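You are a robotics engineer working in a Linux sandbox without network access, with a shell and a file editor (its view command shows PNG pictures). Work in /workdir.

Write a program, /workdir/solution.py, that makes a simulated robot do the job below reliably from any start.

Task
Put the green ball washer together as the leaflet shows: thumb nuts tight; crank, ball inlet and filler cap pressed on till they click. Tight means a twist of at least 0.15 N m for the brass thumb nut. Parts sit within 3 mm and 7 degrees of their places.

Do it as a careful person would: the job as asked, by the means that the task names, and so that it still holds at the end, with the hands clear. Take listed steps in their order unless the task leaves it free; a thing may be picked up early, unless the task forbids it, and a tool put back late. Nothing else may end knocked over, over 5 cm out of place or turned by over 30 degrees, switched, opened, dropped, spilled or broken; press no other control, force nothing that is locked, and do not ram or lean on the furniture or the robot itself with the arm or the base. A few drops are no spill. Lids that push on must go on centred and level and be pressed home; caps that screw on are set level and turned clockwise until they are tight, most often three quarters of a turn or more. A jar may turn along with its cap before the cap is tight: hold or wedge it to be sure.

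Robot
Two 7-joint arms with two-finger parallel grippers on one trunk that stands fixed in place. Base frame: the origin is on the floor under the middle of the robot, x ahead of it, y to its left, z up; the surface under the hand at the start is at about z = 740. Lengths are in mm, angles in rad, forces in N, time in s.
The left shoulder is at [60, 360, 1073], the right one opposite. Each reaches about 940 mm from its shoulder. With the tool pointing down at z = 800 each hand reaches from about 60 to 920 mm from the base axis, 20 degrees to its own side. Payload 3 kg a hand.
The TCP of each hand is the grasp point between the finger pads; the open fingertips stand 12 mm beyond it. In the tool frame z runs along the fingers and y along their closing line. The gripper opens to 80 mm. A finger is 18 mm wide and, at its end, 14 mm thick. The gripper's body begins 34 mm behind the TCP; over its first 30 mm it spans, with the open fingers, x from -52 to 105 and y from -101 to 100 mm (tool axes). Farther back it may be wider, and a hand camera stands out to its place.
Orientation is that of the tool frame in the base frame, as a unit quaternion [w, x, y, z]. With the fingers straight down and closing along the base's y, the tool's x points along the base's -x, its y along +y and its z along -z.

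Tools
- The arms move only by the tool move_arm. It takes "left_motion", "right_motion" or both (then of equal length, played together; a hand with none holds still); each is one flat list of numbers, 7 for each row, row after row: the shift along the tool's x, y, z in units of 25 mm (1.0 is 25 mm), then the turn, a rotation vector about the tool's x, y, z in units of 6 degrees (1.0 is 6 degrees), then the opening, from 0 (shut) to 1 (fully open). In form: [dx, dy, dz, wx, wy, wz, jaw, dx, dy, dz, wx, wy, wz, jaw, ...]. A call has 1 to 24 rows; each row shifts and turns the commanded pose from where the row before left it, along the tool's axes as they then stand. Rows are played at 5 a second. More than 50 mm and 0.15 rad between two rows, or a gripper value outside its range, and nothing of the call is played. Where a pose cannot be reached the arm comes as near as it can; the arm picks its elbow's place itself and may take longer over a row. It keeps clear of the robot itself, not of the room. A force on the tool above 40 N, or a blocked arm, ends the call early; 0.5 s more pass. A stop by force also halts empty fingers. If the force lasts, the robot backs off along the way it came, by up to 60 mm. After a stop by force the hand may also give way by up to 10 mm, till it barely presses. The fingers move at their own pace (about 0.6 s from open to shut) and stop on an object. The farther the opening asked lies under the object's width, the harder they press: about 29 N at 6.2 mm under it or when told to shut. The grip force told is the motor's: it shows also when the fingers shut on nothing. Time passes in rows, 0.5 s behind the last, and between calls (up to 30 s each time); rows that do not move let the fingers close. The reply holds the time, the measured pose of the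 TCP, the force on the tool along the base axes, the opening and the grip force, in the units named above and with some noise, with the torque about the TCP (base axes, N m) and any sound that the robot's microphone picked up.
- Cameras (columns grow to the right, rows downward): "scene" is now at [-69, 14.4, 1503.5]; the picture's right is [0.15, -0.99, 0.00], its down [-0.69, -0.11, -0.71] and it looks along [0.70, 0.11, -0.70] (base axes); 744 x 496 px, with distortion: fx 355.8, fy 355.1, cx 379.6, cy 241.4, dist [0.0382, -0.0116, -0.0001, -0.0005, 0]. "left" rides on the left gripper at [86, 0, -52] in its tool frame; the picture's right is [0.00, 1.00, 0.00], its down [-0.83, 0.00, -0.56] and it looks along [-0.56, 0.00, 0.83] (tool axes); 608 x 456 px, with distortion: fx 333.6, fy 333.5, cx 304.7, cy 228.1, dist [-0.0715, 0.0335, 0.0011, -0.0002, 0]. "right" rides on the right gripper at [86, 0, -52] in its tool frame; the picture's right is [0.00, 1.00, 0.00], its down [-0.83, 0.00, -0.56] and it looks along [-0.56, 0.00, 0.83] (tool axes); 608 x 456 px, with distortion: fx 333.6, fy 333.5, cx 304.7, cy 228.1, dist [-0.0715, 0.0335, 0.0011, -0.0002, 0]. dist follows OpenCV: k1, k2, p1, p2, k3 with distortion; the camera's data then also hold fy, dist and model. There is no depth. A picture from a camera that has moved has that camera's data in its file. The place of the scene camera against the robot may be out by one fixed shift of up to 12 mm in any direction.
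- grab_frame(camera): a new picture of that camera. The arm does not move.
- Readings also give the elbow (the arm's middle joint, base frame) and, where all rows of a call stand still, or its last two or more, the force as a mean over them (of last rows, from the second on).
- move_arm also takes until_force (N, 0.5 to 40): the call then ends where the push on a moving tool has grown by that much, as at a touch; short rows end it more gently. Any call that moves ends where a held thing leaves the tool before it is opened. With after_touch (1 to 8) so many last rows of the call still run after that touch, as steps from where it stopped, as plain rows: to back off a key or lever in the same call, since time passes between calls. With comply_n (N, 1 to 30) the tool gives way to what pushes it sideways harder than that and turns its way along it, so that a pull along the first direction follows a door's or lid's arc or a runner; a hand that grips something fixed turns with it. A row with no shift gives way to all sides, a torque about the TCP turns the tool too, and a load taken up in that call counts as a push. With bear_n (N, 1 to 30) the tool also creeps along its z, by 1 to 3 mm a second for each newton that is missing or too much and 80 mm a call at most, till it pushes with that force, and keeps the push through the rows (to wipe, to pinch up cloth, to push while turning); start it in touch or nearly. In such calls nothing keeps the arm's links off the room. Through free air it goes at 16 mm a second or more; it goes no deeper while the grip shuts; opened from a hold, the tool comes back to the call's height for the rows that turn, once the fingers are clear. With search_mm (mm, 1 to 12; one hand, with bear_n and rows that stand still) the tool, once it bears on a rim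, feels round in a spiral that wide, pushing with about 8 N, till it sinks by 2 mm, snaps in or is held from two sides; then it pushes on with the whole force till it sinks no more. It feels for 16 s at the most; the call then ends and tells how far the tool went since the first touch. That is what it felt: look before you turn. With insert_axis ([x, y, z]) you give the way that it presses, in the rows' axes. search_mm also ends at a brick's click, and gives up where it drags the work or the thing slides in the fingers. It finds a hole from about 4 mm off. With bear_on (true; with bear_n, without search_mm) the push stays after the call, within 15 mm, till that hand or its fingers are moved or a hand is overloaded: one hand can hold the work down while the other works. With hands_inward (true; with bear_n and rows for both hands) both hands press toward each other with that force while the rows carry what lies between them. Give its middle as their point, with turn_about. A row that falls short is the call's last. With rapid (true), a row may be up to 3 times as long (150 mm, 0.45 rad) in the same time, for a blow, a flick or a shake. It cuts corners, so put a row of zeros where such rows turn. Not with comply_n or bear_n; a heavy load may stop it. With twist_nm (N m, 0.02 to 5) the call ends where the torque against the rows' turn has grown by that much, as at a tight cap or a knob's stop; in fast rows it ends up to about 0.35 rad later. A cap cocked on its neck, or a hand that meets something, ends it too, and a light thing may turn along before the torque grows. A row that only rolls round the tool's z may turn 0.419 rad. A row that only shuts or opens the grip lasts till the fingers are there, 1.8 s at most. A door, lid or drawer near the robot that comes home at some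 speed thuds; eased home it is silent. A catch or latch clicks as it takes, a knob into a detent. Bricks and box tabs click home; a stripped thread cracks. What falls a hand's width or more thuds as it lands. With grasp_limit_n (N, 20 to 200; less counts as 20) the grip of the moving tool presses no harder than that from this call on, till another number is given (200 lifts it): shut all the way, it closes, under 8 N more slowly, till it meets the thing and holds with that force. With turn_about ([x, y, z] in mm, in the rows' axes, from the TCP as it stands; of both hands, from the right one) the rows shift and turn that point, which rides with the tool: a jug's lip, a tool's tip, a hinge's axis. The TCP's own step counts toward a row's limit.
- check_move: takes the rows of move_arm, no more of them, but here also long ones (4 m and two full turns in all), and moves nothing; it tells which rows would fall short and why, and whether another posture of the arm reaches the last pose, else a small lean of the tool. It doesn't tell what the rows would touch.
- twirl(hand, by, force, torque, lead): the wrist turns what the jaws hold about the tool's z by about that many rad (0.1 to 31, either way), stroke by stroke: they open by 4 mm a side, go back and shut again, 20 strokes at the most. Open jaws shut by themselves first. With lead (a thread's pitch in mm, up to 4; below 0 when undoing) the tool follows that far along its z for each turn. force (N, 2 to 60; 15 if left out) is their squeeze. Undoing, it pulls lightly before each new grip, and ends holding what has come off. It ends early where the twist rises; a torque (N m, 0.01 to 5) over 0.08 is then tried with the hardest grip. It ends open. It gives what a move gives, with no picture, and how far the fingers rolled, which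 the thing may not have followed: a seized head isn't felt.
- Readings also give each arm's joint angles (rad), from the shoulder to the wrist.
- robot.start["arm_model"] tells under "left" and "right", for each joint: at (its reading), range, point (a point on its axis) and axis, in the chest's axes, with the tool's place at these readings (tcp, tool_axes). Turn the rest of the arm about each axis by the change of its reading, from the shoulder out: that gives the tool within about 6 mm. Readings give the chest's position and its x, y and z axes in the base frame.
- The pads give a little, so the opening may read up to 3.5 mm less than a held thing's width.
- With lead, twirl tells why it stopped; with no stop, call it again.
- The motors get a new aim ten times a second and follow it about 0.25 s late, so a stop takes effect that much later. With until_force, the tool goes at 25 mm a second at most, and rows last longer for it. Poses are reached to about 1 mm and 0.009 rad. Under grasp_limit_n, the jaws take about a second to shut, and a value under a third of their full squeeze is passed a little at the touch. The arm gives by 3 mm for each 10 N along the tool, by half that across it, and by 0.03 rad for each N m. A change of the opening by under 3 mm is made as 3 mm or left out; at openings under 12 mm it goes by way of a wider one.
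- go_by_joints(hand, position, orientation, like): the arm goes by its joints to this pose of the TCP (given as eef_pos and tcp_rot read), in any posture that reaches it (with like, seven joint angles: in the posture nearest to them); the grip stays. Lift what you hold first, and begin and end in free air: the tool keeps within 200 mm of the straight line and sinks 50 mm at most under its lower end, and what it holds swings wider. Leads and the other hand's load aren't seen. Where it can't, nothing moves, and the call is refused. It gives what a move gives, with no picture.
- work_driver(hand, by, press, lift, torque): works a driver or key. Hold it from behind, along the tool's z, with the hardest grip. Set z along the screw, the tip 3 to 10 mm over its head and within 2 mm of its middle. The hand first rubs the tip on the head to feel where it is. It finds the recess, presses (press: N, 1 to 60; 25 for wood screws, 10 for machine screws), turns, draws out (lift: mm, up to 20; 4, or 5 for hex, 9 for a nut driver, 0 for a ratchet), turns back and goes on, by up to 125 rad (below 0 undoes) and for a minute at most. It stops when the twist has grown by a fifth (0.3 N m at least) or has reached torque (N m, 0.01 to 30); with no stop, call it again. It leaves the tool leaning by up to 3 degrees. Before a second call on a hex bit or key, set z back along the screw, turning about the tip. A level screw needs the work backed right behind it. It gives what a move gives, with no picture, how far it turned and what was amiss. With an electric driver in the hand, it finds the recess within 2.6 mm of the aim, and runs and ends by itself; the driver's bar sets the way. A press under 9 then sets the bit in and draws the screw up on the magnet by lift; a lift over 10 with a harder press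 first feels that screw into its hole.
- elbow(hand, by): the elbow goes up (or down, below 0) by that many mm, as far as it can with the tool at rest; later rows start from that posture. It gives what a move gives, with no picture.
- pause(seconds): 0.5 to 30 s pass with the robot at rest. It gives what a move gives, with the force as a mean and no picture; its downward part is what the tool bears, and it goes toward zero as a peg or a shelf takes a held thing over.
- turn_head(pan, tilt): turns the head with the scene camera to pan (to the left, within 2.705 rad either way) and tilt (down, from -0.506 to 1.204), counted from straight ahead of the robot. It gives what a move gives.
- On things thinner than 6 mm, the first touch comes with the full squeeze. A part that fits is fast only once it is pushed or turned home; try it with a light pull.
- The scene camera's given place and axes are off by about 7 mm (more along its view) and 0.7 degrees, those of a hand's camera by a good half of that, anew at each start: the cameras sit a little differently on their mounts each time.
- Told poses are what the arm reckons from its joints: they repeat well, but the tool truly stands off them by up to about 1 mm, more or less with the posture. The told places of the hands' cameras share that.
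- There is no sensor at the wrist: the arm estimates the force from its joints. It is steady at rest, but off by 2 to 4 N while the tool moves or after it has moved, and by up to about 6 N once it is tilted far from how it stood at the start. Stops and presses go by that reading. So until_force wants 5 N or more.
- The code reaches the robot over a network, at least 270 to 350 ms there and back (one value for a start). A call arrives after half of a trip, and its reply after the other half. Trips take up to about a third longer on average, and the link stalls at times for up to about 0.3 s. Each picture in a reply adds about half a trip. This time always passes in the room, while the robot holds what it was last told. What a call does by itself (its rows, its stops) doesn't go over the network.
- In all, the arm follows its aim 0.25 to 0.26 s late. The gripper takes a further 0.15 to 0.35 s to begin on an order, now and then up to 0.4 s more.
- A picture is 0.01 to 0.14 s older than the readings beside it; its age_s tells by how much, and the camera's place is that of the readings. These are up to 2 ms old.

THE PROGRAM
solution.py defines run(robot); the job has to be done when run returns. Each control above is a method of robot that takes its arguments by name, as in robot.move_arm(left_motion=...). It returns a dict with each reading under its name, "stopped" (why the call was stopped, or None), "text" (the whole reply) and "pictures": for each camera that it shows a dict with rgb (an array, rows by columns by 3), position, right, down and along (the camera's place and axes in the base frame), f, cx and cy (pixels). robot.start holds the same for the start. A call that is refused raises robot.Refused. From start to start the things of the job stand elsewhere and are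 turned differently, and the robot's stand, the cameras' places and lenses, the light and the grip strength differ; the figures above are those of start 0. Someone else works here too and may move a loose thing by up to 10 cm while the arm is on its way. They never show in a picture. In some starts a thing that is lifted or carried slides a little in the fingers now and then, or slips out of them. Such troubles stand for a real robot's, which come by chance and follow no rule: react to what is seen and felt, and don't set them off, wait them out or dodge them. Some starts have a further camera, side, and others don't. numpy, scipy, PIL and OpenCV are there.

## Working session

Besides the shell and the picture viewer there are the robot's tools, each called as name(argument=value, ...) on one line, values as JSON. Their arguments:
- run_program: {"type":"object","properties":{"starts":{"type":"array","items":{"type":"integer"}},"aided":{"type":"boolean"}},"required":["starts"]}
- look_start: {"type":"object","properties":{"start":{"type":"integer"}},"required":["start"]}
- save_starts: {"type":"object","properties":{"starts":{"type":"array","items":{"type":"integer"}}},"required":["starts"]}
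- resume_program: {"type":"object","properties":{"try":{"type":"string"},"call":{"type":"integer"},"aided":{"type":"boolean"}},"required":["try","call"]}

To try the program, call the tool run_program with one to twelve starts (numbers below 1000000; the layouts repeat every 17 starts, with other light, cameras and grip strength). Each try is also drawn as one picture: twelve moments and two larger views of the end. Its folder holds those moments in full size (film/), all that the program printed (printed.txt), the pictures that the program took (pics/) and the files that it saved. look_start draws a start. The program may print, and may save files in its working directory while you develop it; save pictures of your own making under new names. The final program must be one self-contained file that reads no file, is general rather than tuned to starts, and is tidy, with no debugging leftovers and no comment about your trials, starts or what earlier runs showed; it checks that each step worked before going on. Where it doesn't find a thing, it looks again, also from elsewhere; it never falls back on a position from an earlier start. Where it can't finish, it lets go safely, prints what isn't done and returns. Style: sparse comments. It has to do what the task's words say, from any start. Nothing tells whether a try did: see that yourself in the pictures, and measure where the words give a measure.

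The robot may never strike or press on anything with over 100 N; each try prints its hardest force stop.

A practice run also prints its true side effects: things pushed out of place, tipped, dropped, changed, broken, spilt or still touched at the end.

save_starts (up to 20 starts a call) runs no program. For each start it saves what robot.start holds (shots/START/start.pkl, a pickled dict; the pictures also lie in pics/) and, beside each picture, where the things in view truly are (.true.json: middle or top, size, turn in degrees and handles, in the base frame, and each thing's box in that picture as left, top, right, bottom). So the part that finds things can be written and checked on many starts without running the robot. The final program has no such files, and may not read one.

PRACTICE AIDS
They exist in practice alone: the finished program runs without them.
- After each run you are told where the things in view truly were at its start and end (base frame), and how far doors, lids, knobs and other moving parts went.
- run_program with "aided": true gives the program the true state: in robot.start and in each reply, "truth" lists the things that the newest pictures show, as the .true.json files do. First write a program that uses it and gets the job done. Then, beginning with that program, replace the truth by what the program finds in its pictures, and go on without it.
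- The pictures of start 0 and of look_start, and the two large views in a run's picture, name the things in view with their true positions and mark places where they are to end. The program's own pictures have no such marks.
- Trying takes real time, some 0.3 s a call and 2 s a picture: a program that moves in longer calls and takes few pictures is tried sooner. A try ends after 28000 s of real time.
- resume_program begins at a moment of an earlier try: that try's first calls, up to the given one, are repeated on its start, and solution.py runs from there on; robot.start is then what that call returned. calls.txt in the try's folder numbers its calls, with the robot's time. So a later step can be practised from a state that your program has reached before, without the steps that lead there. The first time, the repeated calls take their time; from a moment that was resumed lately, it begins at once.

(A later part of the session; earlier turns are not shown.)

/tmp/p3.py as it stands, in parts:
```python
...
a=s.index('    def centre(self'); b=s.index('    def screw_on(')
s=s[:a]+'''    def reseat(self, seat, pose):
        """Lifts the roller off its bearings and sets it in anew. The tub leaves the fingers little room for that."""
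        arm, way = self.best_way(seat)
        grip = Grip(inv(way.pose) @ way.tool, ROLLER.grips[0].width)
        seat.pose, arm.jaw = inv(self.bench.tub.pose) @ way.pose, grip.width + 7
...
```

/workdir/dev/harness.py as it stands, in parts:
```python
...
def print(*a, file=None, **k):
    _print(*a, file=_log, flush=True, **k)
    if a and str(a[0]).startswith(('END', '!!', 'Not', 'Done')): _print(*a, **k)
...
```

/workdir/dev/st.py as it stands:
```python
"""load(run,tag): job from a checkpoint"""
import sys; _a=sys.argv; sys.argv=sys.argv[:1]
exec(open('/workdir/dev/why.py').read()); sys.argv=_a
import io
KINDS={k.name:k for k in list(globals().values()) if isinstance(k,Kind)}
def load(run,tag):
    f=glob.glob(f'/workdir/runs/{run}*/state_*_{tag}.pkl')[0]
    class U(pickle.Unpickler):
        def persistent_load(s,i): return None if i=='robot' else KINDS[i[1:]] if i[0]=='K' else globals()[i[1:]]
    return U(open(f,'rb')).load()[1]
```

run_program(starts=[183,184,185,186,187,188,189,190,191,192,193,194], aided=false)

```text
start 183: the program ran to its end; ended at 1223 s after 530 calls; force stops 0; side effects: none; picture: runs/043_start183/film.png
truly, at the start (base frame, mm): blue brush pad middle [882.0, 211.0, 770.0], turned -99.0 degrees; white lower bearing middle [704.0, -115.0, 748.0], turned -87.0 degrees; black upper bearing middle [709.0, -207.0, 756.0], turned -114.0 degrees; blue brush pad middle [792.0, 210.0, 770.0], turned -117.0 degrees; white lower bearing middle [713.0, -146.0, 748.0], turned -91.0 degrees; black upper bearing middle [696.0, -336.0, 756.0], turned -64.0 degrees; cream brush roller middle [823.0, -164.0, 772.0], turned 20.0 degrees; green washer lid middle [660.0, 219.0, 752.0], turned -85.0 degrees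; white flag sign middle [795.0, 432.0, 780.0], turned -94.0 degrees; red-handled crank middle [629.0, -111.0, 750.0], turned 3.0 degrees; brass thumb nut middle [528.0, -158.0, 746.0], turned -87.0 degrees; brass thumb nut middle [568.0, -287.0, 746.0], turned -119.0 degrees; brass thumb nut middle [579.0, -191.0, 746.0], turned -77.0 degrees; brass thumb nut middle [639.0, -274.0, 746.0], turned -90.0 degrees; yellow ball inlet middle [721.0, 446.0, 755.0], turned -87.0 degrees; blue filler cap middle [809.0, 326.0, 750.0], turned -116.0 degrees
truly, at the end (base frame, mm): cream brush roller middle [718.0, 41.0, 807.0], turned -179.0 degrees; green washer lid middle [717.0, 50.0, 852.0], turned -89.0 degrees; white flag sign middle [723.0, 50.0, 880.0], turned -90.0 degrees; red-handled crank middle [719.0, -44.0, 786.0], turned 147.0 degrees; brass thumb nut middle [642.0, 113.0, 851.0], turned -87.0 degrees; brass thumb nut middle [792.0, 115.0, 851.0], turned -96.0 degrees; brass thumb nut middle [644.0, -13.0, 851.0], turned -77.0 degrees; brass thumb nut middle [794.0, -11.0, 851.0], turned -95.0 degrees; yellow ball inlet middle [670.0, 49.0, 854.0], turned -116.0 degrees; blue filler cap middle [772.0, 51.0, 848.0], turned -131.0 degrees
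Done: the ball washer is put together.

start 184: the program ran to its end; ended at 2277 s after 709 calls; force stops 0; side effects: none; picture: runs/043_start184/film.png
truly, at the start (base frame, mm): blue brush pad middle [839.0, 268.0, 770.0], turned -106.0 degrees; white lower bearing middle [805.0, 45.0, 748.0], turned -58.0 degrees; black upper bearing middle [657.0, -136.0, 756.0], turned -115.0 degrees; blue brush pad middle [844.0, 435.0, 770.0], turned -107.0 degrees; white lower bearing middle [720.0, -83.0, 748.0], turned -102.0 degrees; black upper bearing middle [712.0, -158.0, 756.0], turned -89.0 degrees; cream brush roller middle [789.0, -107.0, 772.0], turned -4.0 degrees; green washer lid middle [698.0, 336.0, 752.0], turned -93.0 degrees; white flag sign middle [766.0, 505.0, 780.0], turned -105.0 degrees; red-handled crank middle [586.0, -46.0, 750.0], turned 1.0 degrees; brass thumb nut middle [657.0, -7.0, 746.0], turned -85.0 degrees; brass thumb nut middle [580.0, -118.0, 746.0], turned -69.0 degrees; brass thumb nut middle [662.0, -54.0, 746.0], turned -69.0 degrees; brass thumb nut middle [564.0, -182.0, 746.0], turned -61.0 degrees; yellow ball inlet middle [627.0, 514.0, 755.0], turned -71.0 degrees; blue filler cap middle [703.0, 455.0, 750.0], turned -89.0 degrees
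truly, at the end (base frame, mm): cream brush roller middle [719.0, 140.0, 807.0], turned -180.0 degrees; green washer lid middle [720.0, 151.0, 852.0], turned -90.0 degrees; white flag sign middle [725.0, 151.0, 880.0], turned -90.0 degrees; red-handled crank middle [719.0, 55.0, 786.0], turned 176.0 degrees; brass thumb nut middle [794.0, 88.0, 851.0], turned -138.0 degrees; brass thumb nut middle [644.0, 214.0, 851.0], turned -54.0 degrees; brass thumb nut middle [794.0, 214.0, 851.0], turned -67.0 degrees; brass thumb nut middle [644.0, 88.0, 851.0], turned -67.0 degrees; yellow ball inlet middle [673.0, 151.0, 854.0], turned -100.0 degrees; blue filler cap middle [775.0, 151.0, 848.0], turned -119.0 degrees; wooden sign holder middle [766.0, 505.0, 750.0], turned -105.0 degrees
Trouble: the lower bearing slipped out of the fingers.
Trouble: the lower bearing slipped out of the fingers.
Trouble: the lower bearing slipped out of the fingers.
Trouble: the hand met something at the lower bearing.
Trouble: something is in the way.
Trouble: the thumb nut slipped out of the fingers.
Done: the ball washer is put together.

start 185: the program ran to its end; ended at 1333 s after 588 calls; force stops 0; side effects: none; picture: runs/043_start185/film.png
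truly, at the start (base frame, mm): blue brush pad middle [827.0, 184.0, 770.0], turned -62.0 degrees; white lower bearing middle [768.0, -56.0, 748.0], turned -104.0 degrees; black upper bearing middle [696.0, -224.0, 756.0], turned -88.0 degrees; blue brush pad middle [829.0, 299.0, 770.0], turned -99.0 degrees; white lower bearing middle [703.0, -112.0, 748.0], turned -80.0 degrees; black upper bearing middle [702.0, -279.0, 756.0], turned -95.0 degrees; cream brush roller middle [820.0, -184.0, 772.0], turned 9.0 degrees; green washer lid middle [675.0, 233.0, 752.0], turned -85.0 degrees; white flag sign middle [776.0, 416.0, 780.0], turned -81.0 degrees; red-handled crank middle [586.0, -125.0, 750.0], turned -31.0 degrees; brass thumb nut middle [593.0, -197.0, 746.0], turned -107.0 degrees; brass thumb nut middle [653.0, -323.0, 746.0], turned -124.0 degrees; brass thumb nut middle [673.0, -170.0, 746.0], turned -82.0 degrees; brass thumb nut middle [543.0, -277.0, 746.0], turned -78.0 degrees; yellow ball inlet middle [609.0, 376.0, 755.0], turned -51.0 degrees; blue filler cap middle [697.0, 385.0, 750.0], turned -57.0 degrees
truly, at the end (base frame, mm): cream brush roller middle [719.0, 38.0, 807.0], turned 180.0 degrees; green washer lid middle [720.0, 49.0, 852.0], turned -90.0 degrees; white flag sign middle [727.0, 48.0, 880.0], turned -90.0 degrees; red-handled crank middle [719.0, -47.0, 786.0], turned 177.0 degrees; brass thumb nut middle [794.0, 112.0, 851.0], turned -94.0 degrees; brass thumb nut middle [644.0, 112.0, 851.0], turned -79.0 degrees; brass thumb nut middle [644.0, -14.0, 851.0], turned -81.0 degrees; brass thumb nut middle [794.0, -14.0, 851.0], turned -64.0 degrees; yellow ball inlet middle [673.0, 49.0, 854.0], turned -81.0 degrees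; blue filler cap middle [775.0, 48.0, 848.0], turned -87.0 degrees; wooden sign holder middle [776.0, 416.0, 750.0], turned -81.0 degrees
Trouble: the fingers missed the crank.
Trouble: the thumb nut slipped out of the fingers.
Done: the ball washer is put together.

start 186: the program ran to its end; ended at 681 s after 240 calls; force stops 0; side effects: course low on the floor; picture: runs/043_start186/film.png
truly, at the start (base frame, mm): blue brush pad middle [883.0, 207.0, 770.0], turned -96.0 degrees; white lower bearing middle [581.0, -15.0, 748.0], turned -92.0 degrees; black upper bearing middle [788.0, -134.0, 756.0], turned -67.0 degrees; blue brush pad middle [856.0, 280.0, 770.0], turned -112.0 degrees; white lower bearing middle [727.0, -140.0, 748.0], turned -69.0 degrees; black upper bearing middle [701.0, -281.0, 756.0], turned -59.0 degrees; cream brush roller middle [806.0, -245.0, 772.0], turned -18.0 degrees; green washer lid middle [698.0, 224.0, 752.0], turned -84.0 degrees; white flag sign middle [791.0, 390.0, 780.0], turned -59.0 degrees; red-handled crank middle [581.0, -86.0, 750.0], turned -24.0 degrees; brass thumb nut middle [652.0, -92.0, 746.0], turned -75.0 degrees; brass thumb nut middle [547.0, -173.0, 746.0], turned -84.0 degrees; brass thumb nut middle [602.0, -196.0, 746.0], turned -57.0 degrees; brass thumb nut middle [598.0, -286.0, 746.0], turned -57.0 degrees; yellow ball inlet middle [581.0, 404.0, 755.0], turned -92.0 degrees; blue filler cap middle [717.0, 429.0, 750.0], turned -91.0 degrees
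truly, at the end (base frame, mm): blue brush pad middle [796.0, 50.0, 809.0], turned -90.0 degrees; black upper bearing middle [788.0, -134.0, 756.0], turned -67.0 degrees; blue brush pad middle [644.0, 50.0, 809.0], turned 90.0 degrees; white lower bearing middle [719.0, -3.0, 800.0], turned -90.0 degrees; black upper bearing middle [701.0, -281.0, 756.0], turned -59.0 degrees; cream brush roller middle [806.0, -245.0, 772.0], turned -18.0 degrees; green washer lid middle [698.0, 224.0, 752.0], turned -84.0 degrees; white flag sign middle [791.0, 390.0, 780.0], turned -59.0 degrees; red-handled crank middle [581.0, -86.0, 750.0], turned -24.0 degrees; brass thumb nut middle [652.0, -92.0, 746.0], turned -75.0 degrees; brass thumb nut middle [547.0, -173.0, 746.0], turned -84.0 degrees; brass thumb nut middle [602.0, -196.0, 746.0], turned -57.0 degrees; brass thumb nut middle [598.0, -286.0, 746.0], turned -57.0 degrees; yellow ball inlet middle [581.0, 404.0, 755.0], turned -92.0 degrees; blue filler cap middle [717.0, 429.0, 750.0], turned -91.0 degrees
Trouble: the brush pad slipped out of the fingers.
Trouble: there is no room to take the brush pad.
Trouble: the lower bearing slipped out of the fingers.
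Trouble: no lower bearing was found.
Stopped: no lower bearing was found.
Not fitted: left lower bearing, roller, right upper bearing, left upper bearing, crank, lid, near right thumb nut, near left thumb nut, far left thumb nut, far right thumb nut, filler cap, ball inlet, sign.

start 187: the program ran to its end; ended at 1280 s after 544 calls; force stops 0; side effects: none; picture: runs/043_start187/film.png
truly, at the start (base frame, mm): blue brush pad middle [805.0, 197.0, 770.0], turned -88.0 degrees; white lower bearing middle [603.0, -77.0, 748.0], turned -86.0 degrees; black upper bearing middle [662.0, -227.0, 756.0], turned -66.0 degrees; blue brush pad middle [902.0, 277.0, 770.0], turned -55.0 degrees; white lower bearing middle [785.0, -58.0, 748.0], turned -89.0 degrees; black upper bearing middle [825.0, -309.0, 756.0], turned -58.0 degrees; cream brush roller middle [805.0, -166.0, 772.0], turned 13.0 degrees; green washer lid middle [643.0, 258.0, 752.0], turned -91.0 degrees; white flag sign middle [799.0, 402.0, 780.0], turned -87.0 degrees; red-handled crank middle [642.0, -143.0, 750.0], turned -14.0 degrees; brass thumb nut middle [541.0, -214.0, 746.0], turned -89.0 degrees; brass thumb nut middle [586.0, -249.0, 746.0], turned -84.0 degrees; brass thumb nut middle [563.0, -158.0, 746.0], turned -107.0 degrees; brass thumb nut middle [601.0, -208.0, 746.0], turned -95.0 degrees; yellow ball inlet middle [589.0, 419.0, 755.0], turned -69.0 degrees; blue filler cap middle [688.0, 404.0, 750.0], turned -56.0 degrees
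truly, at the end (base frame, mm): blue brush pad middle [642.0, 51.0, 809.0], turned 90.0 degrees; cream brush roller middle [718.0, 41.0, 807.0], turned -180.0 degrees; green washer lid middle [716.0, 52.0, 852.0], turned -90.0 degrees; white flag sign middle [723.0, 52.0, 880.0], turned -90.0 degrees; red-handled crank middle [719.0, -44.0, 786.0], turned 5.0 degrees; brass thumb nut middle [642.0, -12.0, 851.0], turned -101.0 degrees; brass thumb nut middle [792.0, -12.0, 851.0], turned -85.0 degrees; brass thumb nut middle [642.0, 114.0, 851.0], turned -114.0 degrees; brass thumb nut middle [792.0, 114.0, 851.0], turned -60.0 degrees; yellow ball inlet middle [669.0, 52.0, 854.0], turned -98.0 degrees; blue filler cap middle [771.0, 52.0, 848.0], turned -85.0 degrees
Trouble: the fingers missed the lid.
Done: the ball washer is put together.

start 188: the program ran to its end; ended at 1276 s after 576 calls; force stops 0; side effects: none; picture: runs/043_start188/film.png
truly, at the start (base frame, mm): blue brush pad middle [877.0, 169.0, 770.0], turned -96.0 degrees; white lower bearing middle [659.0, -81.0, 748.0], turned -62.0 degrees; black upper bearing middle [660.0, -266.0, 756.0], turned -126.0 degrees; blue brush pad middle [878.0, 291.0, 770.0], turned -78.0 degrees; white lower bearing middle [687.0, -185.0, 748.0], turned -78.0 degrees; black upper bearing middle [764.0, -255.0, 756.0], turned -92.0 degrees; cream brush roller middle [841.0, -225.0, 772.0], turned 3.0 degrees; green washer lid middle [694.0, 253.0, 752.0], turned -92.0 degrees; white flag sign middle [824.0, 429.0, 780.0], turned -61.0 degrees; red-handled crank middle [566.0, -126.0, 750.0], turned -29.0 degrees; brass thumb nut middle [587.0, -208.0, 746.0], turned -86.0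 degrees; brass thumb nut middle [554.0, -291.0, 746.0], turned -68.0 degrees; brass thumb nut middle [633.0, -199.0, 746.0], turned -102.0 degrees; brass thumb nut middle [766.0, -218.0, 746.0], turned -79.0 degrees; yellow ball inlet middle [620.0, 387.0, 755.0], turned -59.0 degrees; blue filler cap middle [734.0, 405.0, 750.0], turned -64.0 degrees
truly, at the end (base frame, mm): cream brush roller middle [718.0, 41.0, 807.0], turned -180.0 degrees; green washer lid middle [718.0, 50.0, 852.0], turned -89.0 degrees; white flag sign middle [725.0, 50.0, 880.0], turned -89.0 degrees; red-handled crank middle [717.0, -45.0, 786.0], turned 179.0 degrees; brass thumb nut middle [643.0, 112.0, 851.0], turned -72.0 degrees; brass thumb nut middle [793.0, 114.0, 851.0], turned -51.0 degrees; brass thumb nut middle [644.0, -14.0, 851.0], turned -98.0 degrees; brass thumb nut middle [794.0, -12.0, 851.0], turned -83.0 degrees; yellow ball inlet middle [671.0, 49.0, 854.0], turned -89.0 degrees; blue filler cap middle [773.0, 50.0, 848.0], turned -93.0 degrees
Trouble: the upper bearing slipped out of the fingers.
Done: the ball washer is put together.

start 189: the program ran to its end; ended at 1444 s after 610 calls; force stops 0; side effects: none; picture: runs/043_start189/film.png
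truly, at the start (base frame, mm): blue brush pad middle [777.0, 226.0, 770.0], turned -106.0 degrees; white lower bearing middle [674.0, -105.0, 748.0], turned -86.0 degrees; black upper bearing middle [808.0, -115.0, 756.0], turned -107.0 degrees; blue brush pad middle [840.0, 238.0, 770.0], turned -106.0 degrees; white lower bearing middle [822.0, -73.0, 748.0], turned -56.0 degrees; black upper bearing middle [662.0, -205.0, 756.0], turned -94.0 degrees; cream brush roller middle [800.0, -220.0, 772.0], turned -11.0 degrees; green washer lid middle [647.0, 237.0, 752.0], turned -94.0 degrees; white flag sign middle [895.0, 401.0, 780.0], turned -121.0 degrees; red-handled crank middle [594.0, -93.0, 750.0], turned 26.0 degrees; brass thumb nut middle [586.0, -218.0, 746.0], turned -95.0 degrees; brass thumb nut middle [570.0, -274.0, 746.0], turned -108.0 degrees; brass thumb nut middle [557.0, -179.0, 746.0], turned -96.0 degrees; brass thumb nut middle [639.0, -266.0, 746.0], turned -101.0 degrees; yellow ball inlet middle [560.0, 406.0, 755.0], turned -100.0 degrees; blue filler cap middle [719.0, 402.0, 750.0], turned -123.0 degrees
truly, at the end (base frame, mm): cream brush roller middle [714.0, 40.0, 807.0], turned 180.0 degrees; green washer lid middle [714.0, 50.0, 852.0], turned -91.0 degrees; white flag sign middle [719.0, 49.0, 880.0], turned -91.0 degrees; red-handled crank middle [712.0, -45.0, 786.0], turned 179.0 degrees; brass thumb nut middle [639.0, 114.0, 851.0], turned -79.0 degrees; brass thumb nut middle [789.0, 113.0, 851.0], turned -92.0 degrees; brass thumb nut middle [639.0, -12.0, 851.0], turned -98.0 degrees; brass thumb nut middle [789.0, -13.0, 851.0], turned -97.0 degrees; yellow ball inlet middle [667.0, 50.0, 854.0], turned -130.0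 degrees
Done: the ball washer is put together.

start 190: the program ran to its end; ended at 1841 s after 758 calls; force stops 0; side effects: none; picture: runs/043_start190/film.png
truly, at the start (base frame, mm): blue brush pad middle [775.0, 264.0, 770.0], turned -105.0 degrees; white lower bearing middle [781.0, -70.0, 748.0], turned -118.0 degrees; black upper bearing middle [639.0, -186.0, 756.0], turned -111.0 degrees; blue brush pad middle [820.0, 325.0, 770.0], turned -93.0 degrees; white lower bearing middle [694.0, -204.0, 748.0], turned -79.0 degrees; black upper bearing middle [717.0, -258.0, 756.0], turned -64.0 degrees; cream brush roller middle [792.0, -183.0, 772.0], turned 5.0 degrees; green washer lid middle [649.0, 236.0, 752.0], turned -87.0 degrees; white flag sign middle [883.0, 338.0, 780.0], turned -105.0 degrees; red-handled crank middle [584.0, -96.0, 750.0], turned 17.0 degrees; brass thumb nut middle [576.0, -217.0, 746.0], turned -118.0 degrees; brass thumb nut middle [618.0, -325.0, 746.0], turned -89.0 degrees; brass thumb nut middle [670.0, -124.0, 746.0], turned -110.0 degrees; brass thumb nut middle [640.0, -269.0, 746.0], turned -70.0 degrees; yellow ball inlet middle [612.0, 393.0, 755.0], turned -97.0 degrees; blue filler cap middle [775.0, 402.0, 750.0], turned -92.0 degrees
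truly, at the end (base frame, mm): cream brush roller middle [700.0, 36.0, 807.0], turned -172.0 degrees; green washer lid middle [700.0, 46.0, 852.0], turned -82.0 degrees; white flag sign middle [705.0, 46.0, 880.0], turned -82.0 degrees; red-handled crank middle [713.0, -48.0, 786.0], turned 16.0 degrees; brass thumb nut middle [634.0, -27.0, 851.0], turned -111.0 degrees; brass thumb nut middle [617.0, 97.0, 851.0], turned -10.0 degrees; brass thumb nut middle [765.0, 118.0, 851.0], turned 168.0 degrees; brass thumb nut middle [783.0, -7.0, 851.0], turned -80.0 degrees; yellow ball inlet middle [653.0, 39.0, 854.0], turned -120.0 degrees
Trouble: the lower bearing slipped out of the fingers.
Trouble: the crank slipped out of the fingers.
Trouble: the fingers missed the crank.
Trouble: the crank is hidden from the hand.
Trouble: the fingers missed the crank.
Trouble: the fingers missed the lid.
Trouble: the thumb nut slipped out of the fingers.
Trouble: the thumb nut slipped out of the fingers.
Trouble: the thumb nut slipped out of the fingers.
Trouble: the thumb nut slipped out of the fingers.
Done: the ball washer is put together.

start 191: the program ran to its end; ended at 1234 s after 515 calls; force stops 0; side effects: none; picture: runs/043_start191/film.png
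truly, at the start (base frame, mm): blue brush pad middle [792.0, 188.0, 770.0], turned -79.0 degrees; white lower bearing middle [685.0, -103.0, 748.0], turned -78.0 degrees; black upper bearing middle [789.0, -177.0, 756.0], turned -87.0 degrees; blue brush pad middle [779.0, 316.0, 770.0], turned -86.0 degrees; white lower bearing middle [769.0, -73.0, 748.0], turned -117.0 degrees; black upper bearing middle [788.0, -319.0, 756.0], turned -74.0 degrees; cream brush roller middle [880.0, -215.0, 772.0], turned 24.0 degrees; green washer lid middle [655.0, 220.0, 752.0], turned -88.0 degrees; white flag sign middle [776.0, 433.0, 780.0], turned -102.0 degrees; red-handled crank middle [582.0, -106.0, 750.0], turned 15.0 degrees; brass thumb nut middle [653.0, -147.0, 746.0], turned -61.0 degrees; brass thumb nut middle [665.0, -317.0, 746.0], turned -69.0 degrees; brass thumb nut middle [583.0, -229.0, 746.0], turned -110.0 degrees; brass thumb nut middle [783.0, -128.0, 746.0], turned -109.0 degrees; yellow ball inlet middle [625.0, 402.0, 755.0], turned -95.0 degrees; blue filler cap middle [587.0, 339.0, 750.0], turned -96.0 degrees
truly, at the end (base frame, mm): blue brush pad middle [644.0, 50.0, 809.0], turned 90.0 degrees; cream brush roller middle [719.0, 39.0, 807.0], turned 180.0 degrees; green washer lid middle [719.0, 50.0, 852.0], turned -90.0 degrees; white flag sign middle [724.0, 50.0, 880.0], turned -90.0 degrees; red-handled crank middle [719.0, -46.0, 786.0], turned 14.0 degrees; brass thumb nut middle [794.0, 112.0, 851.0], turned -53.0 degrees; brass thumb nut middle [644.0, 113.0, 851.0], turned -36.0 degrees; brass thumb nut middle [644.0, -13.0, 851.0], turned -97.0 degrees; brass thumb nut middle [794.0, -14.0, 851.0], turned -142.0 degrees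; yellow ball inlet middle [672.0, 50.0, 854.0], turned -126.0 degrees; blue filler cap middle [774.0, 50.0, 848.0], turned -129.0 degrees; wooden sign holder middle [776.0, 433.0, 750.0], turned -102.0 degrees
Trouble: the thumb nut slipped out of the fingers.
Done: the ball washer is put together.

start 192: the program ran to its end; ended at 1160 s after 494 calls; force stops 0; side effects: none; picture: runs/043_start192/film.png
truly, at the start (base frame, mm): blue brush pad middle [804.0, 170.0, 770.0], turned -121.0 degrees; white lower bearing middle [726.0, -82.0, 748.0], turned -83.0 degrees; black upper bearing middle [785.0, -235.0, 756.0], turned -112.0 degrees; blue brush pad middle [790.0, 262.0, 770.0], turned -116.0 degrees; white lower bearing middle [701.0, -182.0, 748.0], turned -93.0 degrees; black upper bearing middle [747.0, -332.0, 756.0], turned -83.0 degrees; cream brush roller middle [845.0, -127.0, 772.0], turned -23.0 degrees; green washer lid middle [625.0, 217.0, 752.0], turned -87.0 degrees; white flag sign middle [916.0, 258.0, 780.0], turned -84.0 degrees; red-handled crank middle [622.0, -72.0, 750.0], turned -16.0 degrees; brass thumb nut middle [584.0, -215.0, 746.0], turned -101.0 degrees; brass thumb nut middle [647.0, -330.0, 746.0], turned -94.0 degrees; brass thumb nut middle [649.0, -170.0, 746.0], turned -53.0 degrees; brass thumb nut middle [540.0, -126.0, 746.0], turned -98.0 degrees; yellow ball inlet middle [630.0, 347.0, 755.0], turned -83.0 degrees; blue filler cap middle [778.0, 358.0, 750.0], turned -95.0 degrees
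truly, at the end (base frame, mm): cream brush roller middle [719.0, 38.0, 807.0], turned 180.0 degrees; green washer lid middle [719.0, 48.0, 852.0], turned -90.0 degrees; white flag sign middle [723.0, 47.0, 880.0], turned -90.0 degrees; red-handled crank middle [719.0, -47.0, 786.0], turned 168.0 degrees; brass thumb nut middle [644.0, -14.0, 851.0], turned -105.0 degrees; brass thumb nut middle [794.0, -14.0, 851.0], turned -87.0 degrees; brass thumb nut middle [794.0, 112.0, 851.0], turned -59.0 degrees; brass thumb nut middle [644.0, 112.0, 851.0], turned -112.0 degrees; yellow ball inlet middle [672.0, 48.0, 854.0], turned -113.0 degrees
Done: the ball washer is put together.

start 193: the program ran to its end; ended at 271 s after 97 calls; force stops 0; side effects: none; picture: runs/043_start193/film.png
truly, at the start (base frame, mm): blue brush pad middle [849.0, 194.0, 770.0], turned -91.0 degrees; white lower bearing middle [763.0, -49.0, 748.0], turned -91.0 degrees; black upper bearing middle [784.0, -264.0, 756.0], turned -103.0 degrees; blue brush pad middle [809.0, 316.0, 770.0], turned -125.0 degrees; white lower bearing middle [657.0, -208.0, 748.0], turned -86.0 degrees; black upper bearing middle [713.0, -226.0, 756.0], turned -76.0 degrees; cream brush roller middle [856.0, -138.0, 772.0], turned -24.0 degrees; green washer lid middle [660.0, 244.0, 752.0], turned -92.0 degrees; white flag sign middle [903.0, 339.0, 780.0], turned -112.0 degrees; red-handled crank middle [572.0, -109.0, 750.0], turned 26.0 degrees; brass thumb nut middle [671.0, -145.0, 746.0], turned -107.0 degrees; brass thumb nut middle [594.0, -308.0, 746.0], turned -81.0 degrees; brass thumb nut middle [545.0, -193.0, 746.0], turned -75.0 degrees; brass thumb nut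 middle [597.0, -182.0, 746.0], turned -92.0 degrees; yellow ball inlet middle [558.0, 384.0, 755.0], turned -66.0 degrees; blue filler cap middle [790.0, 428.0, 750.0], turned -67.0 degrees
truly, at the end (base frame, mm): blue brush pad middle [795.0, 50.0, 809.0], turned -90.0 degrees; white lower bearing middle [763.0, -49.0, 748.0], turned -91.0 degrees; black upper bearing middle [784.0, -264.0, 756.0], turned -103.0 degrees; blue brush pad middle [644.0, 49.0, 809.0], turned 90.0 degrees; white lower bearing middle [657.0, -208.0, 748.0], turned -86.0 degrees; black upper bearing middle [713.0, -226.0, 756.0], turned -76.0 degrees; cream brush roller middle [856.0, -138.0, 772.0], turned -24.0 degrees; green washer lid middle [660.0, 244.0, 752.0], turned -92.0 degrees; white flag sign middle [903.0, 339.0, 780.0], turned -112.0 degrees; red-handled crank middle [572.0, -109.0, 750.0], turned 26.0 degrees; brass thumb nut middle [671.0, -145.0, 746.0], turned -107.0 degrees; brass thumb nut middle [594.0, -308.0, 746.0], turned -81.0 degrees; brass thumb nut middle [545.0, -193.0, 746.0], turned -75.0 degrees; brass thumb nut middle [597.0, -182.0, 746.0], turned -92.0 degrees; yellow ball inlet middle [558.0, 384.0, 755.0], turned -66.0 degrees; blue filler cap middle [790.0, 428.0, 750.0], turned -67.0 degrees
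Trouble: the near brush pad does not sit right.
Trouble: the brush pad is hidden from the hand.
Trouble: the brush pad is hidden from the hand.
Trouble: there is no hold on the washer.
Trouble: there is no hold on the washer.
Trouble: there is no hold on the washer.
Trouble: there is no hold on the washer.
Trouble: there is no hold on the washer.
Trouble: there is no hold on the washer.
Trouble: there is no hold on the washer.
Trouble: there is no hold on the washer.
Trouble: there is no hold on the washer.
Trouble: there is no hold on the washer.
Trouble: there is no hold on the washer.
Trouble: there is no hold on the washer.
Trouble: there is no hold on the washer.
Trouble: there is no hold on the washer.
Trouble: there is no hold on the washer.
Trouble: there is no hold on the washer.
Trouble: there is no hold on the washer.
Trouble: there is no hold on the washer.
Trouble: there is no hold on the washer.
Trouble: there is no hold on the washer.
Trouble: there is no hold on the washer.
Trouble: there is no hold on the washer.
Trouble: there is no hold on the washer.
Trouble: there is no hold on the washer.
Trouble: there is no hold on the washer.
Trouble: there is no hold on the washer.
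Trouble: there is no hold on the washer.
Trouble: there is no hold on the washer.
Trouble: there is no hold on the washer.
Trouble: there is no hold on the washer.
Trouble: there is no hold on the washer.
Trouble: there is no hold on the washer.
Trouble: there is no hold on the washer.
Stopped: the near brush pad could not be fitted.
Not fitted: near brush pad, right lower bearing, left lower bearing, roller, right upper bearing, left upper bearing, crank, lid, near right thumb nut, near left thumb nut, far left thumb nut, far right thumb nut, filler cap, ball inlet, sign.

start 194: the program ran to its end; ended at 1260 s after 538 calls; force stops 0; side effects: none; picture: runs/043_start194/film.png
truly, at the start (base frame, mm): blue brush pad middle [846.0, 264.0, 770.0], turned -90.0 degrees; white lower bearing middle [741.0, 23.0, 748.0], turned -103.0 degrees; black upper bearing middle [722.0, -137.0, 756.0], turned -61.0 degrees; blue brush pad middle [849.0, 384.0, 770.0], turned -105.0 degrees; white lower bearing middle [781.0, -16.0, 748.0], turned -97.0 degrees; black upper bearing middle [660.0, -195.0, 756.0], turned -104.0 degrees; cream brush roller middle [796.0, -129.0, 772.0], turned 5.0 degrees; green washer lid middle [690.0, 331.0, 752.0], turned -92.0 degrees; white flag sign middle [848.0, 515.0, 780.0], turned -112.0 degrees; red-handled crank middle [607.0, 19.0, 750.0], turned 23.0 degrees; brass thumb nut middle [544.0, -106.0, 746.0], turned -64.0 degrees; brass thumb nut middle [585.0, -216.0, 746.0], turned -107.0 degrees; brass thumb nut middle [630.0, -126.0, 746.0], turned -92.0 degrees; brass thumb nut middle [655.0, -84.0, 746.0], turned -128.0 degrees; yellow ball inlet middle [613.0, 467.0, 755.0], turned -107.0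 degrees; blue filler cap middle [776.0, 477.0, 750.0], turned -115.0 degrees
truly, at the end (base frame, mm): cream brush roller middle [720.0, 140.0, 807.0], turned 180.0 degrees; green washer lid middle [721.0, 150.0, 852.0], turned -90.0 degrees; white flag sign middle [728.0, 150.0, 880.0], turned -90.0 degrees; red-handled crank middle [720.0, 55.0, 786.0], turned 8.0 degrees; brass thumb nut middle [645.0, 87.0, 851.0], turned -86.0 degrees; brass thumb nut middle [795.0, 88.0, 851.0], turned -101.0 degrees; brass thumb nut middle [794.0, 214.0, 851.0], turned -75.0 degrees; brass thumb nut middle [644.0, 213.0, 851.0], turned -130.0 degrees; yellow ball inlet middle [674.0, 150.0, 854.0], turned -136.0 degrees
Trouble: the lid slipped out of the fingers.
Trouble: the fingers missed the lid.
Trouble: the thumb nut slipped out of the fingers.
Done: the ball washer is put together.
```

```bash
cd /workdir && ls runs/043_start186 runs/043_start193 runs/043_start193/pics | head -80; cat dev/harness.py
```

```text
runs/043_start186:
calls.txt
film
film.png
pics
printed.txt
solution.py

runs/043_start193:
calls.txt
film
film.png
pics
printed.txt
solution.py

runs/043_start193/pics:
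000_left.json
000_left.png
000_right.json
000_right.png
000_scene.json
000_scene.png
004_scene.json
004_scene.png
007_right.json
007_right.png
009_right.json
009_right.png
013_right.json
013_right.png
015_right.json
015_right.png
019_right.json
019_right.png
022_right.json
022_right.png
025_right.json
025_right.png
029_left.json
029_left.png
032_left.json
032_left.png
035_left.json
035_left.png
037_left.json
037_left.png
041_left.json
041_left.png
044_left.json
044_left.png
046_left.json
046_left.png
049_left.json
049_left.png
054_left.json
054_left.png
056_left.json
056_left.png
060_left.json
060_left.png
069_left.json
069_left.png
076_left.json
076_left.png
080_left.json
080_left.png
084_left.json
084_left.png
087_left.json
087_left.png
092_left.json
092_left.png
098_left.json
098_left.png
105_left.json
105_left.png
112_left.json
112_left.png
118_right.json
# ======== DEV HARNESS ========
import pickle, time, io, base64, sys, traceback, os
np.set_printoptions(suppress=True, precision=2, linewidth=200)
KINDS = {k.name: k for k in list(globals().values()) if isinstance(k, Kind)}
PICS = []
_print = print
_log = open('log.txt', 'w')
def print(*a, file=None, **k):
    _print(*a, file=_log, flush=True, **k)
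    if a and str(a[0]).startswith(('END', '!!', 'Not', 'Done')): _print(*a, **k)
VERBOSE = globals().get('VERBOSE', 1)
def P6(T): return f"[{T[0,3]:.1f} {T[1,3]:.1f} {T[2,3]:.1f} | " + ' '.join(f'{a:.1f}' for a in np.degrees(rotvec(T))) + ']'
class Overtime(BaseException): pass
T0 = time.time()
def watchdog():
    if time.time() - T0 > 4200 or time.process_time() > 1500: raise Overtime()
_spot = spot
def spot(*a):
    watchdog(); return _spot(*a)
_ways_to = ways_to
def ways_to(*a, **k):
    watchdog(); return _ways_to(*a, **k)
class Spy:
    def __init__(s, robot, n=0):
        s.r = robot; s.start = robot.start; s.Refused = robot.Refused; s.n = n; s.t = 0; s.truth = robot.start.get('truth'); s.hard = 0
    def __getattr__(s, name):
        f = getattr(s.r, name)
        def call(**k):
            watchdog(); o = f(**k); s.n += 1
            s.t = o.get('t', s.t)
            if o.get('truth'): s.truth = o['truth']
            if name == 'grab_frame':
                o['pictures'][k['camera']]['no'] = s.n; PICS.append(s.n)
                if VERBOSE: print(f"  #{s.n} pic {k['camera']}")
            elif 'left_eef_pos' in o:
                h = k.get('hand') or ('left' if 'left_motion' in k else 'right')
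                extra = {a: (round(b, 3) if isinstance(b, float) else b) for a, b in k.items() if 'motion' not in a and a not in ('hand', 'like', 'position', 'orientation')}
                lines = [l for l in o['text'].split('\n') if not l.startswith(('t:', 'left_', 'right_', 'chest', 'head', 'stops so')) and 'joints allow' not in l and l.strip()]
                if VERBOSE or o['stopped'] or lines:
                    print(f"  #{s.n} {s.t:.0f}s {name[:4]} {h[0]} n{len(k.get(h + '_motion', [])) // 7} {o[h + '_eef_pos']} F{o[h + '_wrist_force']} {'M' + str(o[h + '_moment']) if 'twist_nm' in k or name != 'move_arm' else ''} o{o[h + '_opening']} g{o[h + '_finger_force']} q3 {o[h + '_joint angles'][2]:.1f}", extra or '', ' '.join(lines).replace('the force on the tool changed by as much as was asked; the commanded pose now lies on the row', 'TOUCH').replace("'s line, as far along as the tool got", '')[:400])
            return o
        return call
class Pk(pickle.Pickler):
    def persistent_id(s, o):
        if isinstance(o, Kind): return 'K' + o.name
        if isinstance(o, Spy): return 'robot'
        if isinstance(o, type) and o.__name__ in globals() and globals()[o.__name__] is o and o.__name__ not in ('Rotation',): return 'C' + o.__name__
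def checkpoint(obj, spy, tag):
    obj.bench.shunned.clear(); b = io.BytesIO(); Pk(b).dump((spy.n, obj)); open(f'state_{spy.n:04d}_{tag}.pkl', 'wb').write(b.getvalue())
def restore(data, spy):
    class U(pickle.Unpickler):
        def persistent_load(s, i): return spy if i == 'robot' else KINDS[i[1:]] if i[0] == 'K' else globals()[i[1:]]
    n, obj = U(io.BytesIO(data)).load(); spy.n = n
    return obj
_vinit = View.__init__
def _v(self, picture, *a):
    _vinit(self, picture, *a); self.no = picture.get('no', 0)
View.__init__ = _v
FITS = []; QUIET = [0]
def note(view, thing, T, tag=''):
    FITS.append((view.no, thing.kind.name, T, tag, [(getattr(getattr(o, 'kind', None), 'name', 'finger'), B) for o, s, B in view.blockers if o is not thing]))
_fit_pose = fit_pose
def fit_pose(view, thing, T, *a, **k):
    R, share = _fit_pose(view, thing, T, *a, **k)
    QUIET[0] = sys._getframe(1).f_code.co_name == 'fit' and (sys._getframe(2).f_code.co_name == 'inspect' or max(a[0][:3]) > 1.6)
    if not QUIET[0]: note(view, thing, R, f'{share:.2f}')
    m = shift(*thing.kind.solid.middle)
    if VERBOSE and not QUIET[0]: print(f"     fit {thing.kind.name} {P6(inv(T @ m) @ R @ m)} share {share:.2f} like {likeness(view, thing, thing.kind.solid, R):.2f}")
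    return R, share
def spotted(view, matches):
    ms = sorted(matches, key=lambda m: -m.colour - m.share)
    if ms and ms[0].colour + ms[0].share > 1.0:
        t, c, e = ms[0]; up = lambda t: np.round(t.pose[2, :3]).astype(int)
        other = next((m for m in ms if np.linalg.norm(m.thing.middle - t.middle) < 25 and ((up(m.thing) != up(t)).any() or angle(t.kind.nearest(m.thing.pose, t.pose), t.pose) > 20)), None)
        print(f"     spot {t.kind.name} {t.middle.round(1)} up {up(t)} yaw {heading(t.pose):.0f} {c:.2f}+{e:.2f} vis {in_sight(view, None, t.kind.solid, t.pose):.2f} range {np.linalg.norm(t.middle - view.pose[:3, 3]):.0f}", f'next {up(other.thing)} {other.colour:.2f}+{other.share:.2f}' if other else '')
        note(view, t, view.local(t.pose), f'spot {c:.2f}+{e:.2f}')
_observe = Bench.observe
def _o(self, arm, *a, **k):
    before = {t: t.middle for t in self.things}; t0 = time.process_time()
    r = _observe(self, arm, *a, **k)
    print(f"     observe {time.process_time() - t0:.1f}s", ' '.join(f"{t.kind.name.split()[-1][:4]}{np.linalg.norm(t.middle - before[t]):.1f}" if t in before else '+' + t.kind.name for t in r), ' '.join(f'LOST {t.kind.name} {p}' for t, p in before.items() if not any(u.kind is t.kind and np.linalg.norm(u.middle - p) < 6 for u in self.things)))
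    return r
Bench.observe = _o
_cal = Bench.calibrate
_fit_edges = fit_edges
def fit_edges(sightings, slack, *a, **k):
    x, sh = _fit_edges(sightings, slack, *a, **k)
    if len(slack) >= 10: print('     joint', x[:10], np.round(sh, 2))
    return x, sh
def _c(self, arm):
    r = _cal(self, arm); print('CAL', arm.name, P6(arm.camera_error), arm.bias, 'tub', P6(self.tub.pose), 'leaflet', P6(self.leaflet.pose)); return r
Bench.calibrate = _c
_plan_for = plan_for
def plan_for(bench, seat):
    t0 = time.process_time(); p = _plan_for(bench, seat)
    if p is None: print(f'PLAN {seat.name} {time.process_time() - t0:.1f}s NONE'); return p
    print(f'PLAN {seat.name} {time.process_time() - t0:.1f}s', f"cost {p.cost:.1f} {p.arm.name} w{p.grip.width}{' skewed' * p.grip.skewed} {'' if p.stop.seated else 'STOPOVER'} tool {P6(p.start.tool @ DOWN)} -> {P6(p.stop.tool @ DOWN)}")
    return p
_shove = Job.shove
def _s(self, place):
    print('SHOVE', P6(self.bench.tub.pose), '->', P6(place)); _shove(self, place); print('  shoved', P6(self.bench.tub.pose))
Job.shove = _s
CASES = []; JOB = []
_look = Bench.look
def _l(self, arm):
    if JOB and sys._getframe(1).f_code.co_name != 'calibrate':
        b = io.BytesIO(); Pk(b).dump((JOB[0], arm, sys._getframe(1).f_locals.get('seat'))); CASES.append((self.robot.n + 1, sys._getframe(1).f_code.co_name, b.getvalue()))
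    return _look(self, arm)
Bench.look = _l
def run(robot):
    global T0; T0 = time.time(); spy = Spy(robot); t0 = time.time(); c0 = time.process_time()
    try:
        if 'STATE' in globals():
            now = robot.start if 'left_eef_pos' in robot.start else None
            gap = lambda d: sum(np.linalg.norm(a.pose[:3, 3] - now[a.name + '_eef_pos']) for a in restore(base64.b64decode(d), spy).bench.arms)
            obj = restore(base64.b64decode(min(STATE, key=gap) if now else STATE[0]), spy)
            for arm in obj.bench.arms:
                was = arm.pose
                if 'left_eef_pos' in robot.start: arm.read(robot.start)
                else: arm.read(robot.pause(seconds=0.5)); spy.n += 1
                assert distance(was, arm.pose) < 3, f'replay drifted {arm.name} {distance(was, arm.pose):.0f}'
            obj.seats = [a if a.done else b for a, b in zip(obj.seats, leaflet_order())]
            resumed(obj, spy)
        else:
            main(spy)
    except (Exception, Overtime):
        print('!!', traceback.format_exc()[-900:])
    L = open('log.txt').readlines()
    _print('TROUBLES', [l.strip()[9:-1] for l in L if l.startswith('Trouble')], {k: n for k in ('STOPOVER', 'SHOVE', "DRAG", "ROUGH", 'SEARCHED', 'PUSHED', 'SLID', 'LOST') for n in [sum(k in l for l in L)] if n})
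    pickle.dump((PICS, FITS), open('fits.pkl', 'wb')); pickle.dump(CASES, open('cases.pkl', 'wb'))
    print(f'END calls {spy.n} robot time {spy.t:.0f} real {time.time() - t0:.0f} cpu {time.process_time() - c0:.0f}')
SEATS = globals().get('SEATS', (0, 99))
def extra(j): pass
def work(j, spy):
    try:
      for i, s in enumerate(j.seats[:SEATS[1]]):
        if not s.done:
            print('=====', s.name); j.bench.shunned.clear()
            if not keep_trying(lambda: j.install(s), 36): break
            keep_trying(j.put_washer_back, 2)
            checkpoint(j, spy, f's{i}')
      extra(j)
    except Stuck as e: print('!! Stuck', e)
    keep_trying(j.withdraw, 3)
    print('Not fitted', [s.name for s in j.seats if not s.done], 'unsure', [s.name for s in j.seats if s.done and (s.press or s.kind is NUT) and not s.fast])
def main(spy):
    j = Job(spy); JOB[:] = [j]
    if keep_trying(j.prepare, 3): checkpoint(j, spy, 'survey'); work(j, spy)
def resumed(j, spy): JOB[:] = [j]; work(j, spy)
```

```bash
cd /workdir && cut -c1-170 runs/043_start193/calls.txt | tail -45; cp runs/043_start193/film.png v/a.png
```

```text
53 134.4 s move_arm
54 135.7 s move_arm
55 138.2 s move_arm
56 140.1 s move_arm
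57 141.5 s move_arm
58 141.8 s grab_frame
59 145.9 s move_arm
60 149.2 s move_arm
61 149.5 s grab_frame
62 151.1 s move_arm
63 153.8 s move_arm
64 155.7 s move_arm
65 156.1 s grab_frame
66 159.1 s move_arm
67 159.5 s grab_frame
68 165.5 s move_arm
69 167.6 s move_arm
70 169.4 s move_arm
71 169.8 s grab_frame
72 171.3 s move_arm
73 174.9 s move_arm
74 176.6 s move_arm
75 179.3 s move_arm
76 179.6 s grab_frame
77 181.7 s move_arm
78 183.1 s move_arm
79 185.5 s move_arm
80 187.4 s move_arm
81 189.1 s move_arm
82 189.5 s grab_frame
83 191.6 s move_arm
84 193.2 s move_arm
85 195.7 s move_arm
86 197.5 s move_arm
87 199.3 s move_arm
88 199.6 s grab_frame
89 215.0 s move_arm
90 216.2 s move_arm
91 221.5 s move_arm
92 222.6 s move_arm
93 222.9 s grab_frame
94 233.7 s move_arm
95 234.8 s move_arm
96 235.1 s grab_frame
97 270.8 s move_arm
```

View /workdir/v/a.png

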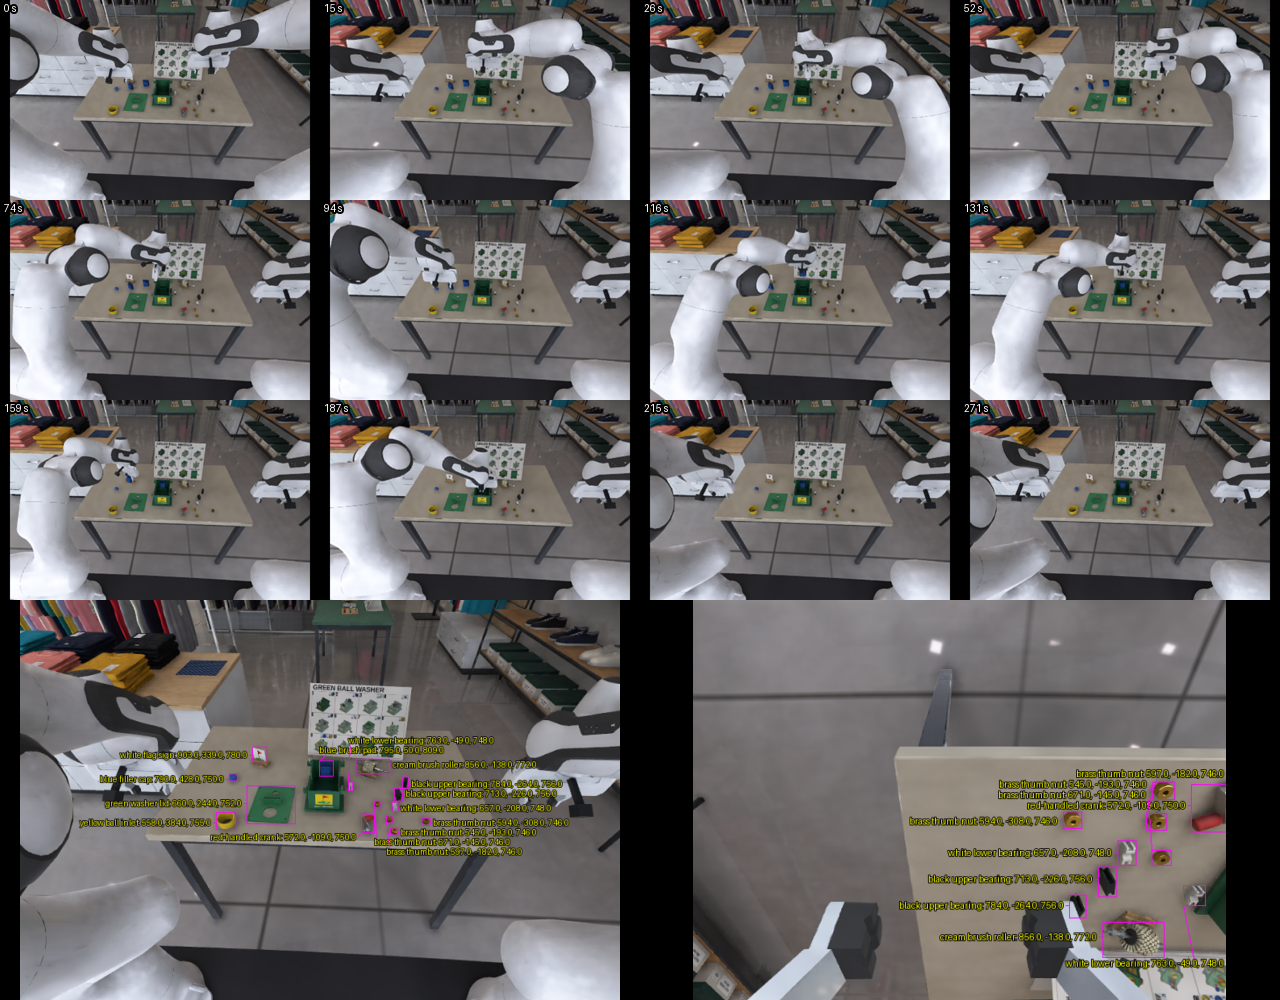

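```bash
cd /workdir && ls runs/043_start193/pics | grep png | tr '\n' ' '; python3 - <<'E'
from PIL import Image
import glob
fs=sorted(glob.glob('/workdir/runs/043_start193/pics/*_left.png'))[-6:]
print(fs)
W=Image.new('RGB',(608*3,456*2))
for i,f in enumerate(fs): W.paste(Image.open(f),(608*(i%3),456*(i//3)))
W.save('/workdir/v/a.png')
E
cat dev/cs.py dev/c2s.py; ls dev
```

```text
000_left.png 000_right.png 000_scene.png 004_scene.png 007_right.png 009_right.png 013_right.png 015_right.png 019_right.png 022_right.png 025_right.png 029_left.png 032_left.png 035_left.png 037_left.png 041_left.png 044_left.png 046_left.png 049_left.png 054_left.png 056_left.png 060_left.png 069_left.png 076_left.png 080_left.png 084_left.png 087_left.png 092_left.png 098_left.png 105_left.png 112_left.png 118_right.png 122_right.png ['/workdir/runs/043_start193/pics/084_left.png', '/workdir/runs/043_start193/pics/087_left.png', '/workdir/runs/043_start193/pics/092_left.png', '/workdir/runs/043_start193/pics/098_left.png', '/workdir/runs/043_start193/pics/105_left.png', '/workdir/runs/043_start193/pics/112_left.png']
"""for no,who,(job,arm,seat) in cases(run): replay of looks"""
exec(open('/workdir/dev/st.py').read())
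sys.path.insert(0,'/workdir/dev'); from tru import truth
def cases(run,who=None,nos=None):
    for d in sorted(glob.glob(f'/workdir/runs/{run}*')):
        pics,_=pickle.load(open(d+'/fits.pkl','rb'))
        files=[f[:-4] for f in sorted(glob.glob(d+'/pics/*.png'),key=lambda f:int(f.split('/')[-1].split('_')[0])) if not f.split('/')[-1].startswith('000')]
        files=dict(zip(pics[::-1],files[::-1]))
        for no,caller,data in pickle.load(open(d+'/cases.pkl','rb')):
            if who and caller not in who or nos and no not in nos or no not in files: continue
            class Fake:
                f=files[no]
                def grab_frame(s,camera):
                    p=json.load(open(s.f+'.json')); p['rgb']=cv2.imread(s.f+'.png')[...,::-1].copy(); return {'pictures':{camera:p}}
            class U(pickle.Unpickler):
                def persistent_load(s,i): return Fake() if i=='robot' else KINDS[i[1:]] if i[0]=='K' else globals()[i[1:]]
            yield int(d.split('start')[-1]),no,caller,*U(io.BytesIO(data)).load()
def crop(v,items,size=420,text='',me=None,margin=25,colours=False):
    pts=[]
    for solid,T in items:
        q=apply(T,solid.seen_edges(inv(T)[:3,3])[0]); pts.append(v.project(q[v.shows(q,me)]))
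    uv=np.concatenate(pts); al=np.concatenate([v.project(apply(T,s.corners)) for s,T in items])
    lo,hi=al.min(0)-margin,al.max(0)+margin; k=size/(hi-lo).max()
    im=cv2.warpAffine(PAL[v.colours] if colours else bright(v),np.array([[-k,0,hi[0]*k],[0,-k,hi[1]*k]]),(size,size),flags=cv2.INTER_NEAREST if colours else cv2.INTER_CUBIC)
    for P,c in zip(pts,((0,0,255),(0,255,0),(255,0,255))):
        for p in P: cv2.circle(im,tuple(np.round((hi-p)*k*16).astype(int)),11,c,-1,cv2.LINE_AA,4)
    cv2.putText(im,text,(3,14),0,.45,(0,255,255),1); return im
_cases=cases; _HUE={}
def cases(run,who=None,nos=None):
    for c in _cases(run,who,nos):
        st,job=c[0],c[3]
        for arm in job.bench.arms:
            if not hasattr(arm,'hue'):
                if (st,arm.name) not in _HUE:
                    f=[f for f in sorted(glob.glob(f'/workdir/runs/{run[:3]}_start{st}/pics/*{arm.name}*.png')) if not f.split('/')[-1].startswith('000')][0]
                    p=json.load(open(f[:-4]+'.json')); p['rgb']=cv2.imread(f)[...,::-1].copy(); v=View(p); v.colours; _HUE[st,arm.name]=v.hue
                arm.hue=_HUE[st,arm.name]
        yield c
"""c2s.py RUN NO : state file from the case of picture NO (resume at call NO-1)"""
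import pickle,sys,glob,io
RUN_,no=sys.argv[1],int(sys.argv[2])
exec(open('/workdir/dev/cs.py').read())
class Fk: pass
for st,n,who,job,arm,seat in cases(RUN_,None,[no]):
    class Pk(pickle.Pickler):
        def persistent_id(s,o):
            if isinstance(o,Kind): return 'K'+o.name
            if type(o).__name__=='Fake': return 'robot'
            if isinstance(o,type) and globals().get(o.__name__) is o and o.__name__!='Rotation': return 'C'+o.__name__
    job.bench.shunned.clear()
    Pk(open(f'/tmp/st_{st}_{no-1}.pkl','wb')).dump((no-1,job)); print(f'/tmp/st_{st}_{no-1}.pkl',who)
ba.py
base.py
build.py
c2s.py
cal2.py
cal3.py
cs.py
dims.py
dims2.py
ex1.py
harness.py
inhand.py
kin.py
last.py
leaflets.pkl
lib.py
log.sh
map.py
mc.py
mont.py
motion.py
names.py
ob.py
q1.py
q2.py
q3.py
q4.py
q5.py
q6.py
q7.py
q8.py
q9.py
show.py
solution_034.py
solution_final1.py
src_old
st.py
sub.py
sum.py
t.py
t2.py
tcal.py
tools.py
tp.py
tru.py
truth.py
why.py
x1.py
x2.py
x3.py
x4.py
x5.py
x6.py
x7.py
x8.py
x9.py
x_drop.py
```

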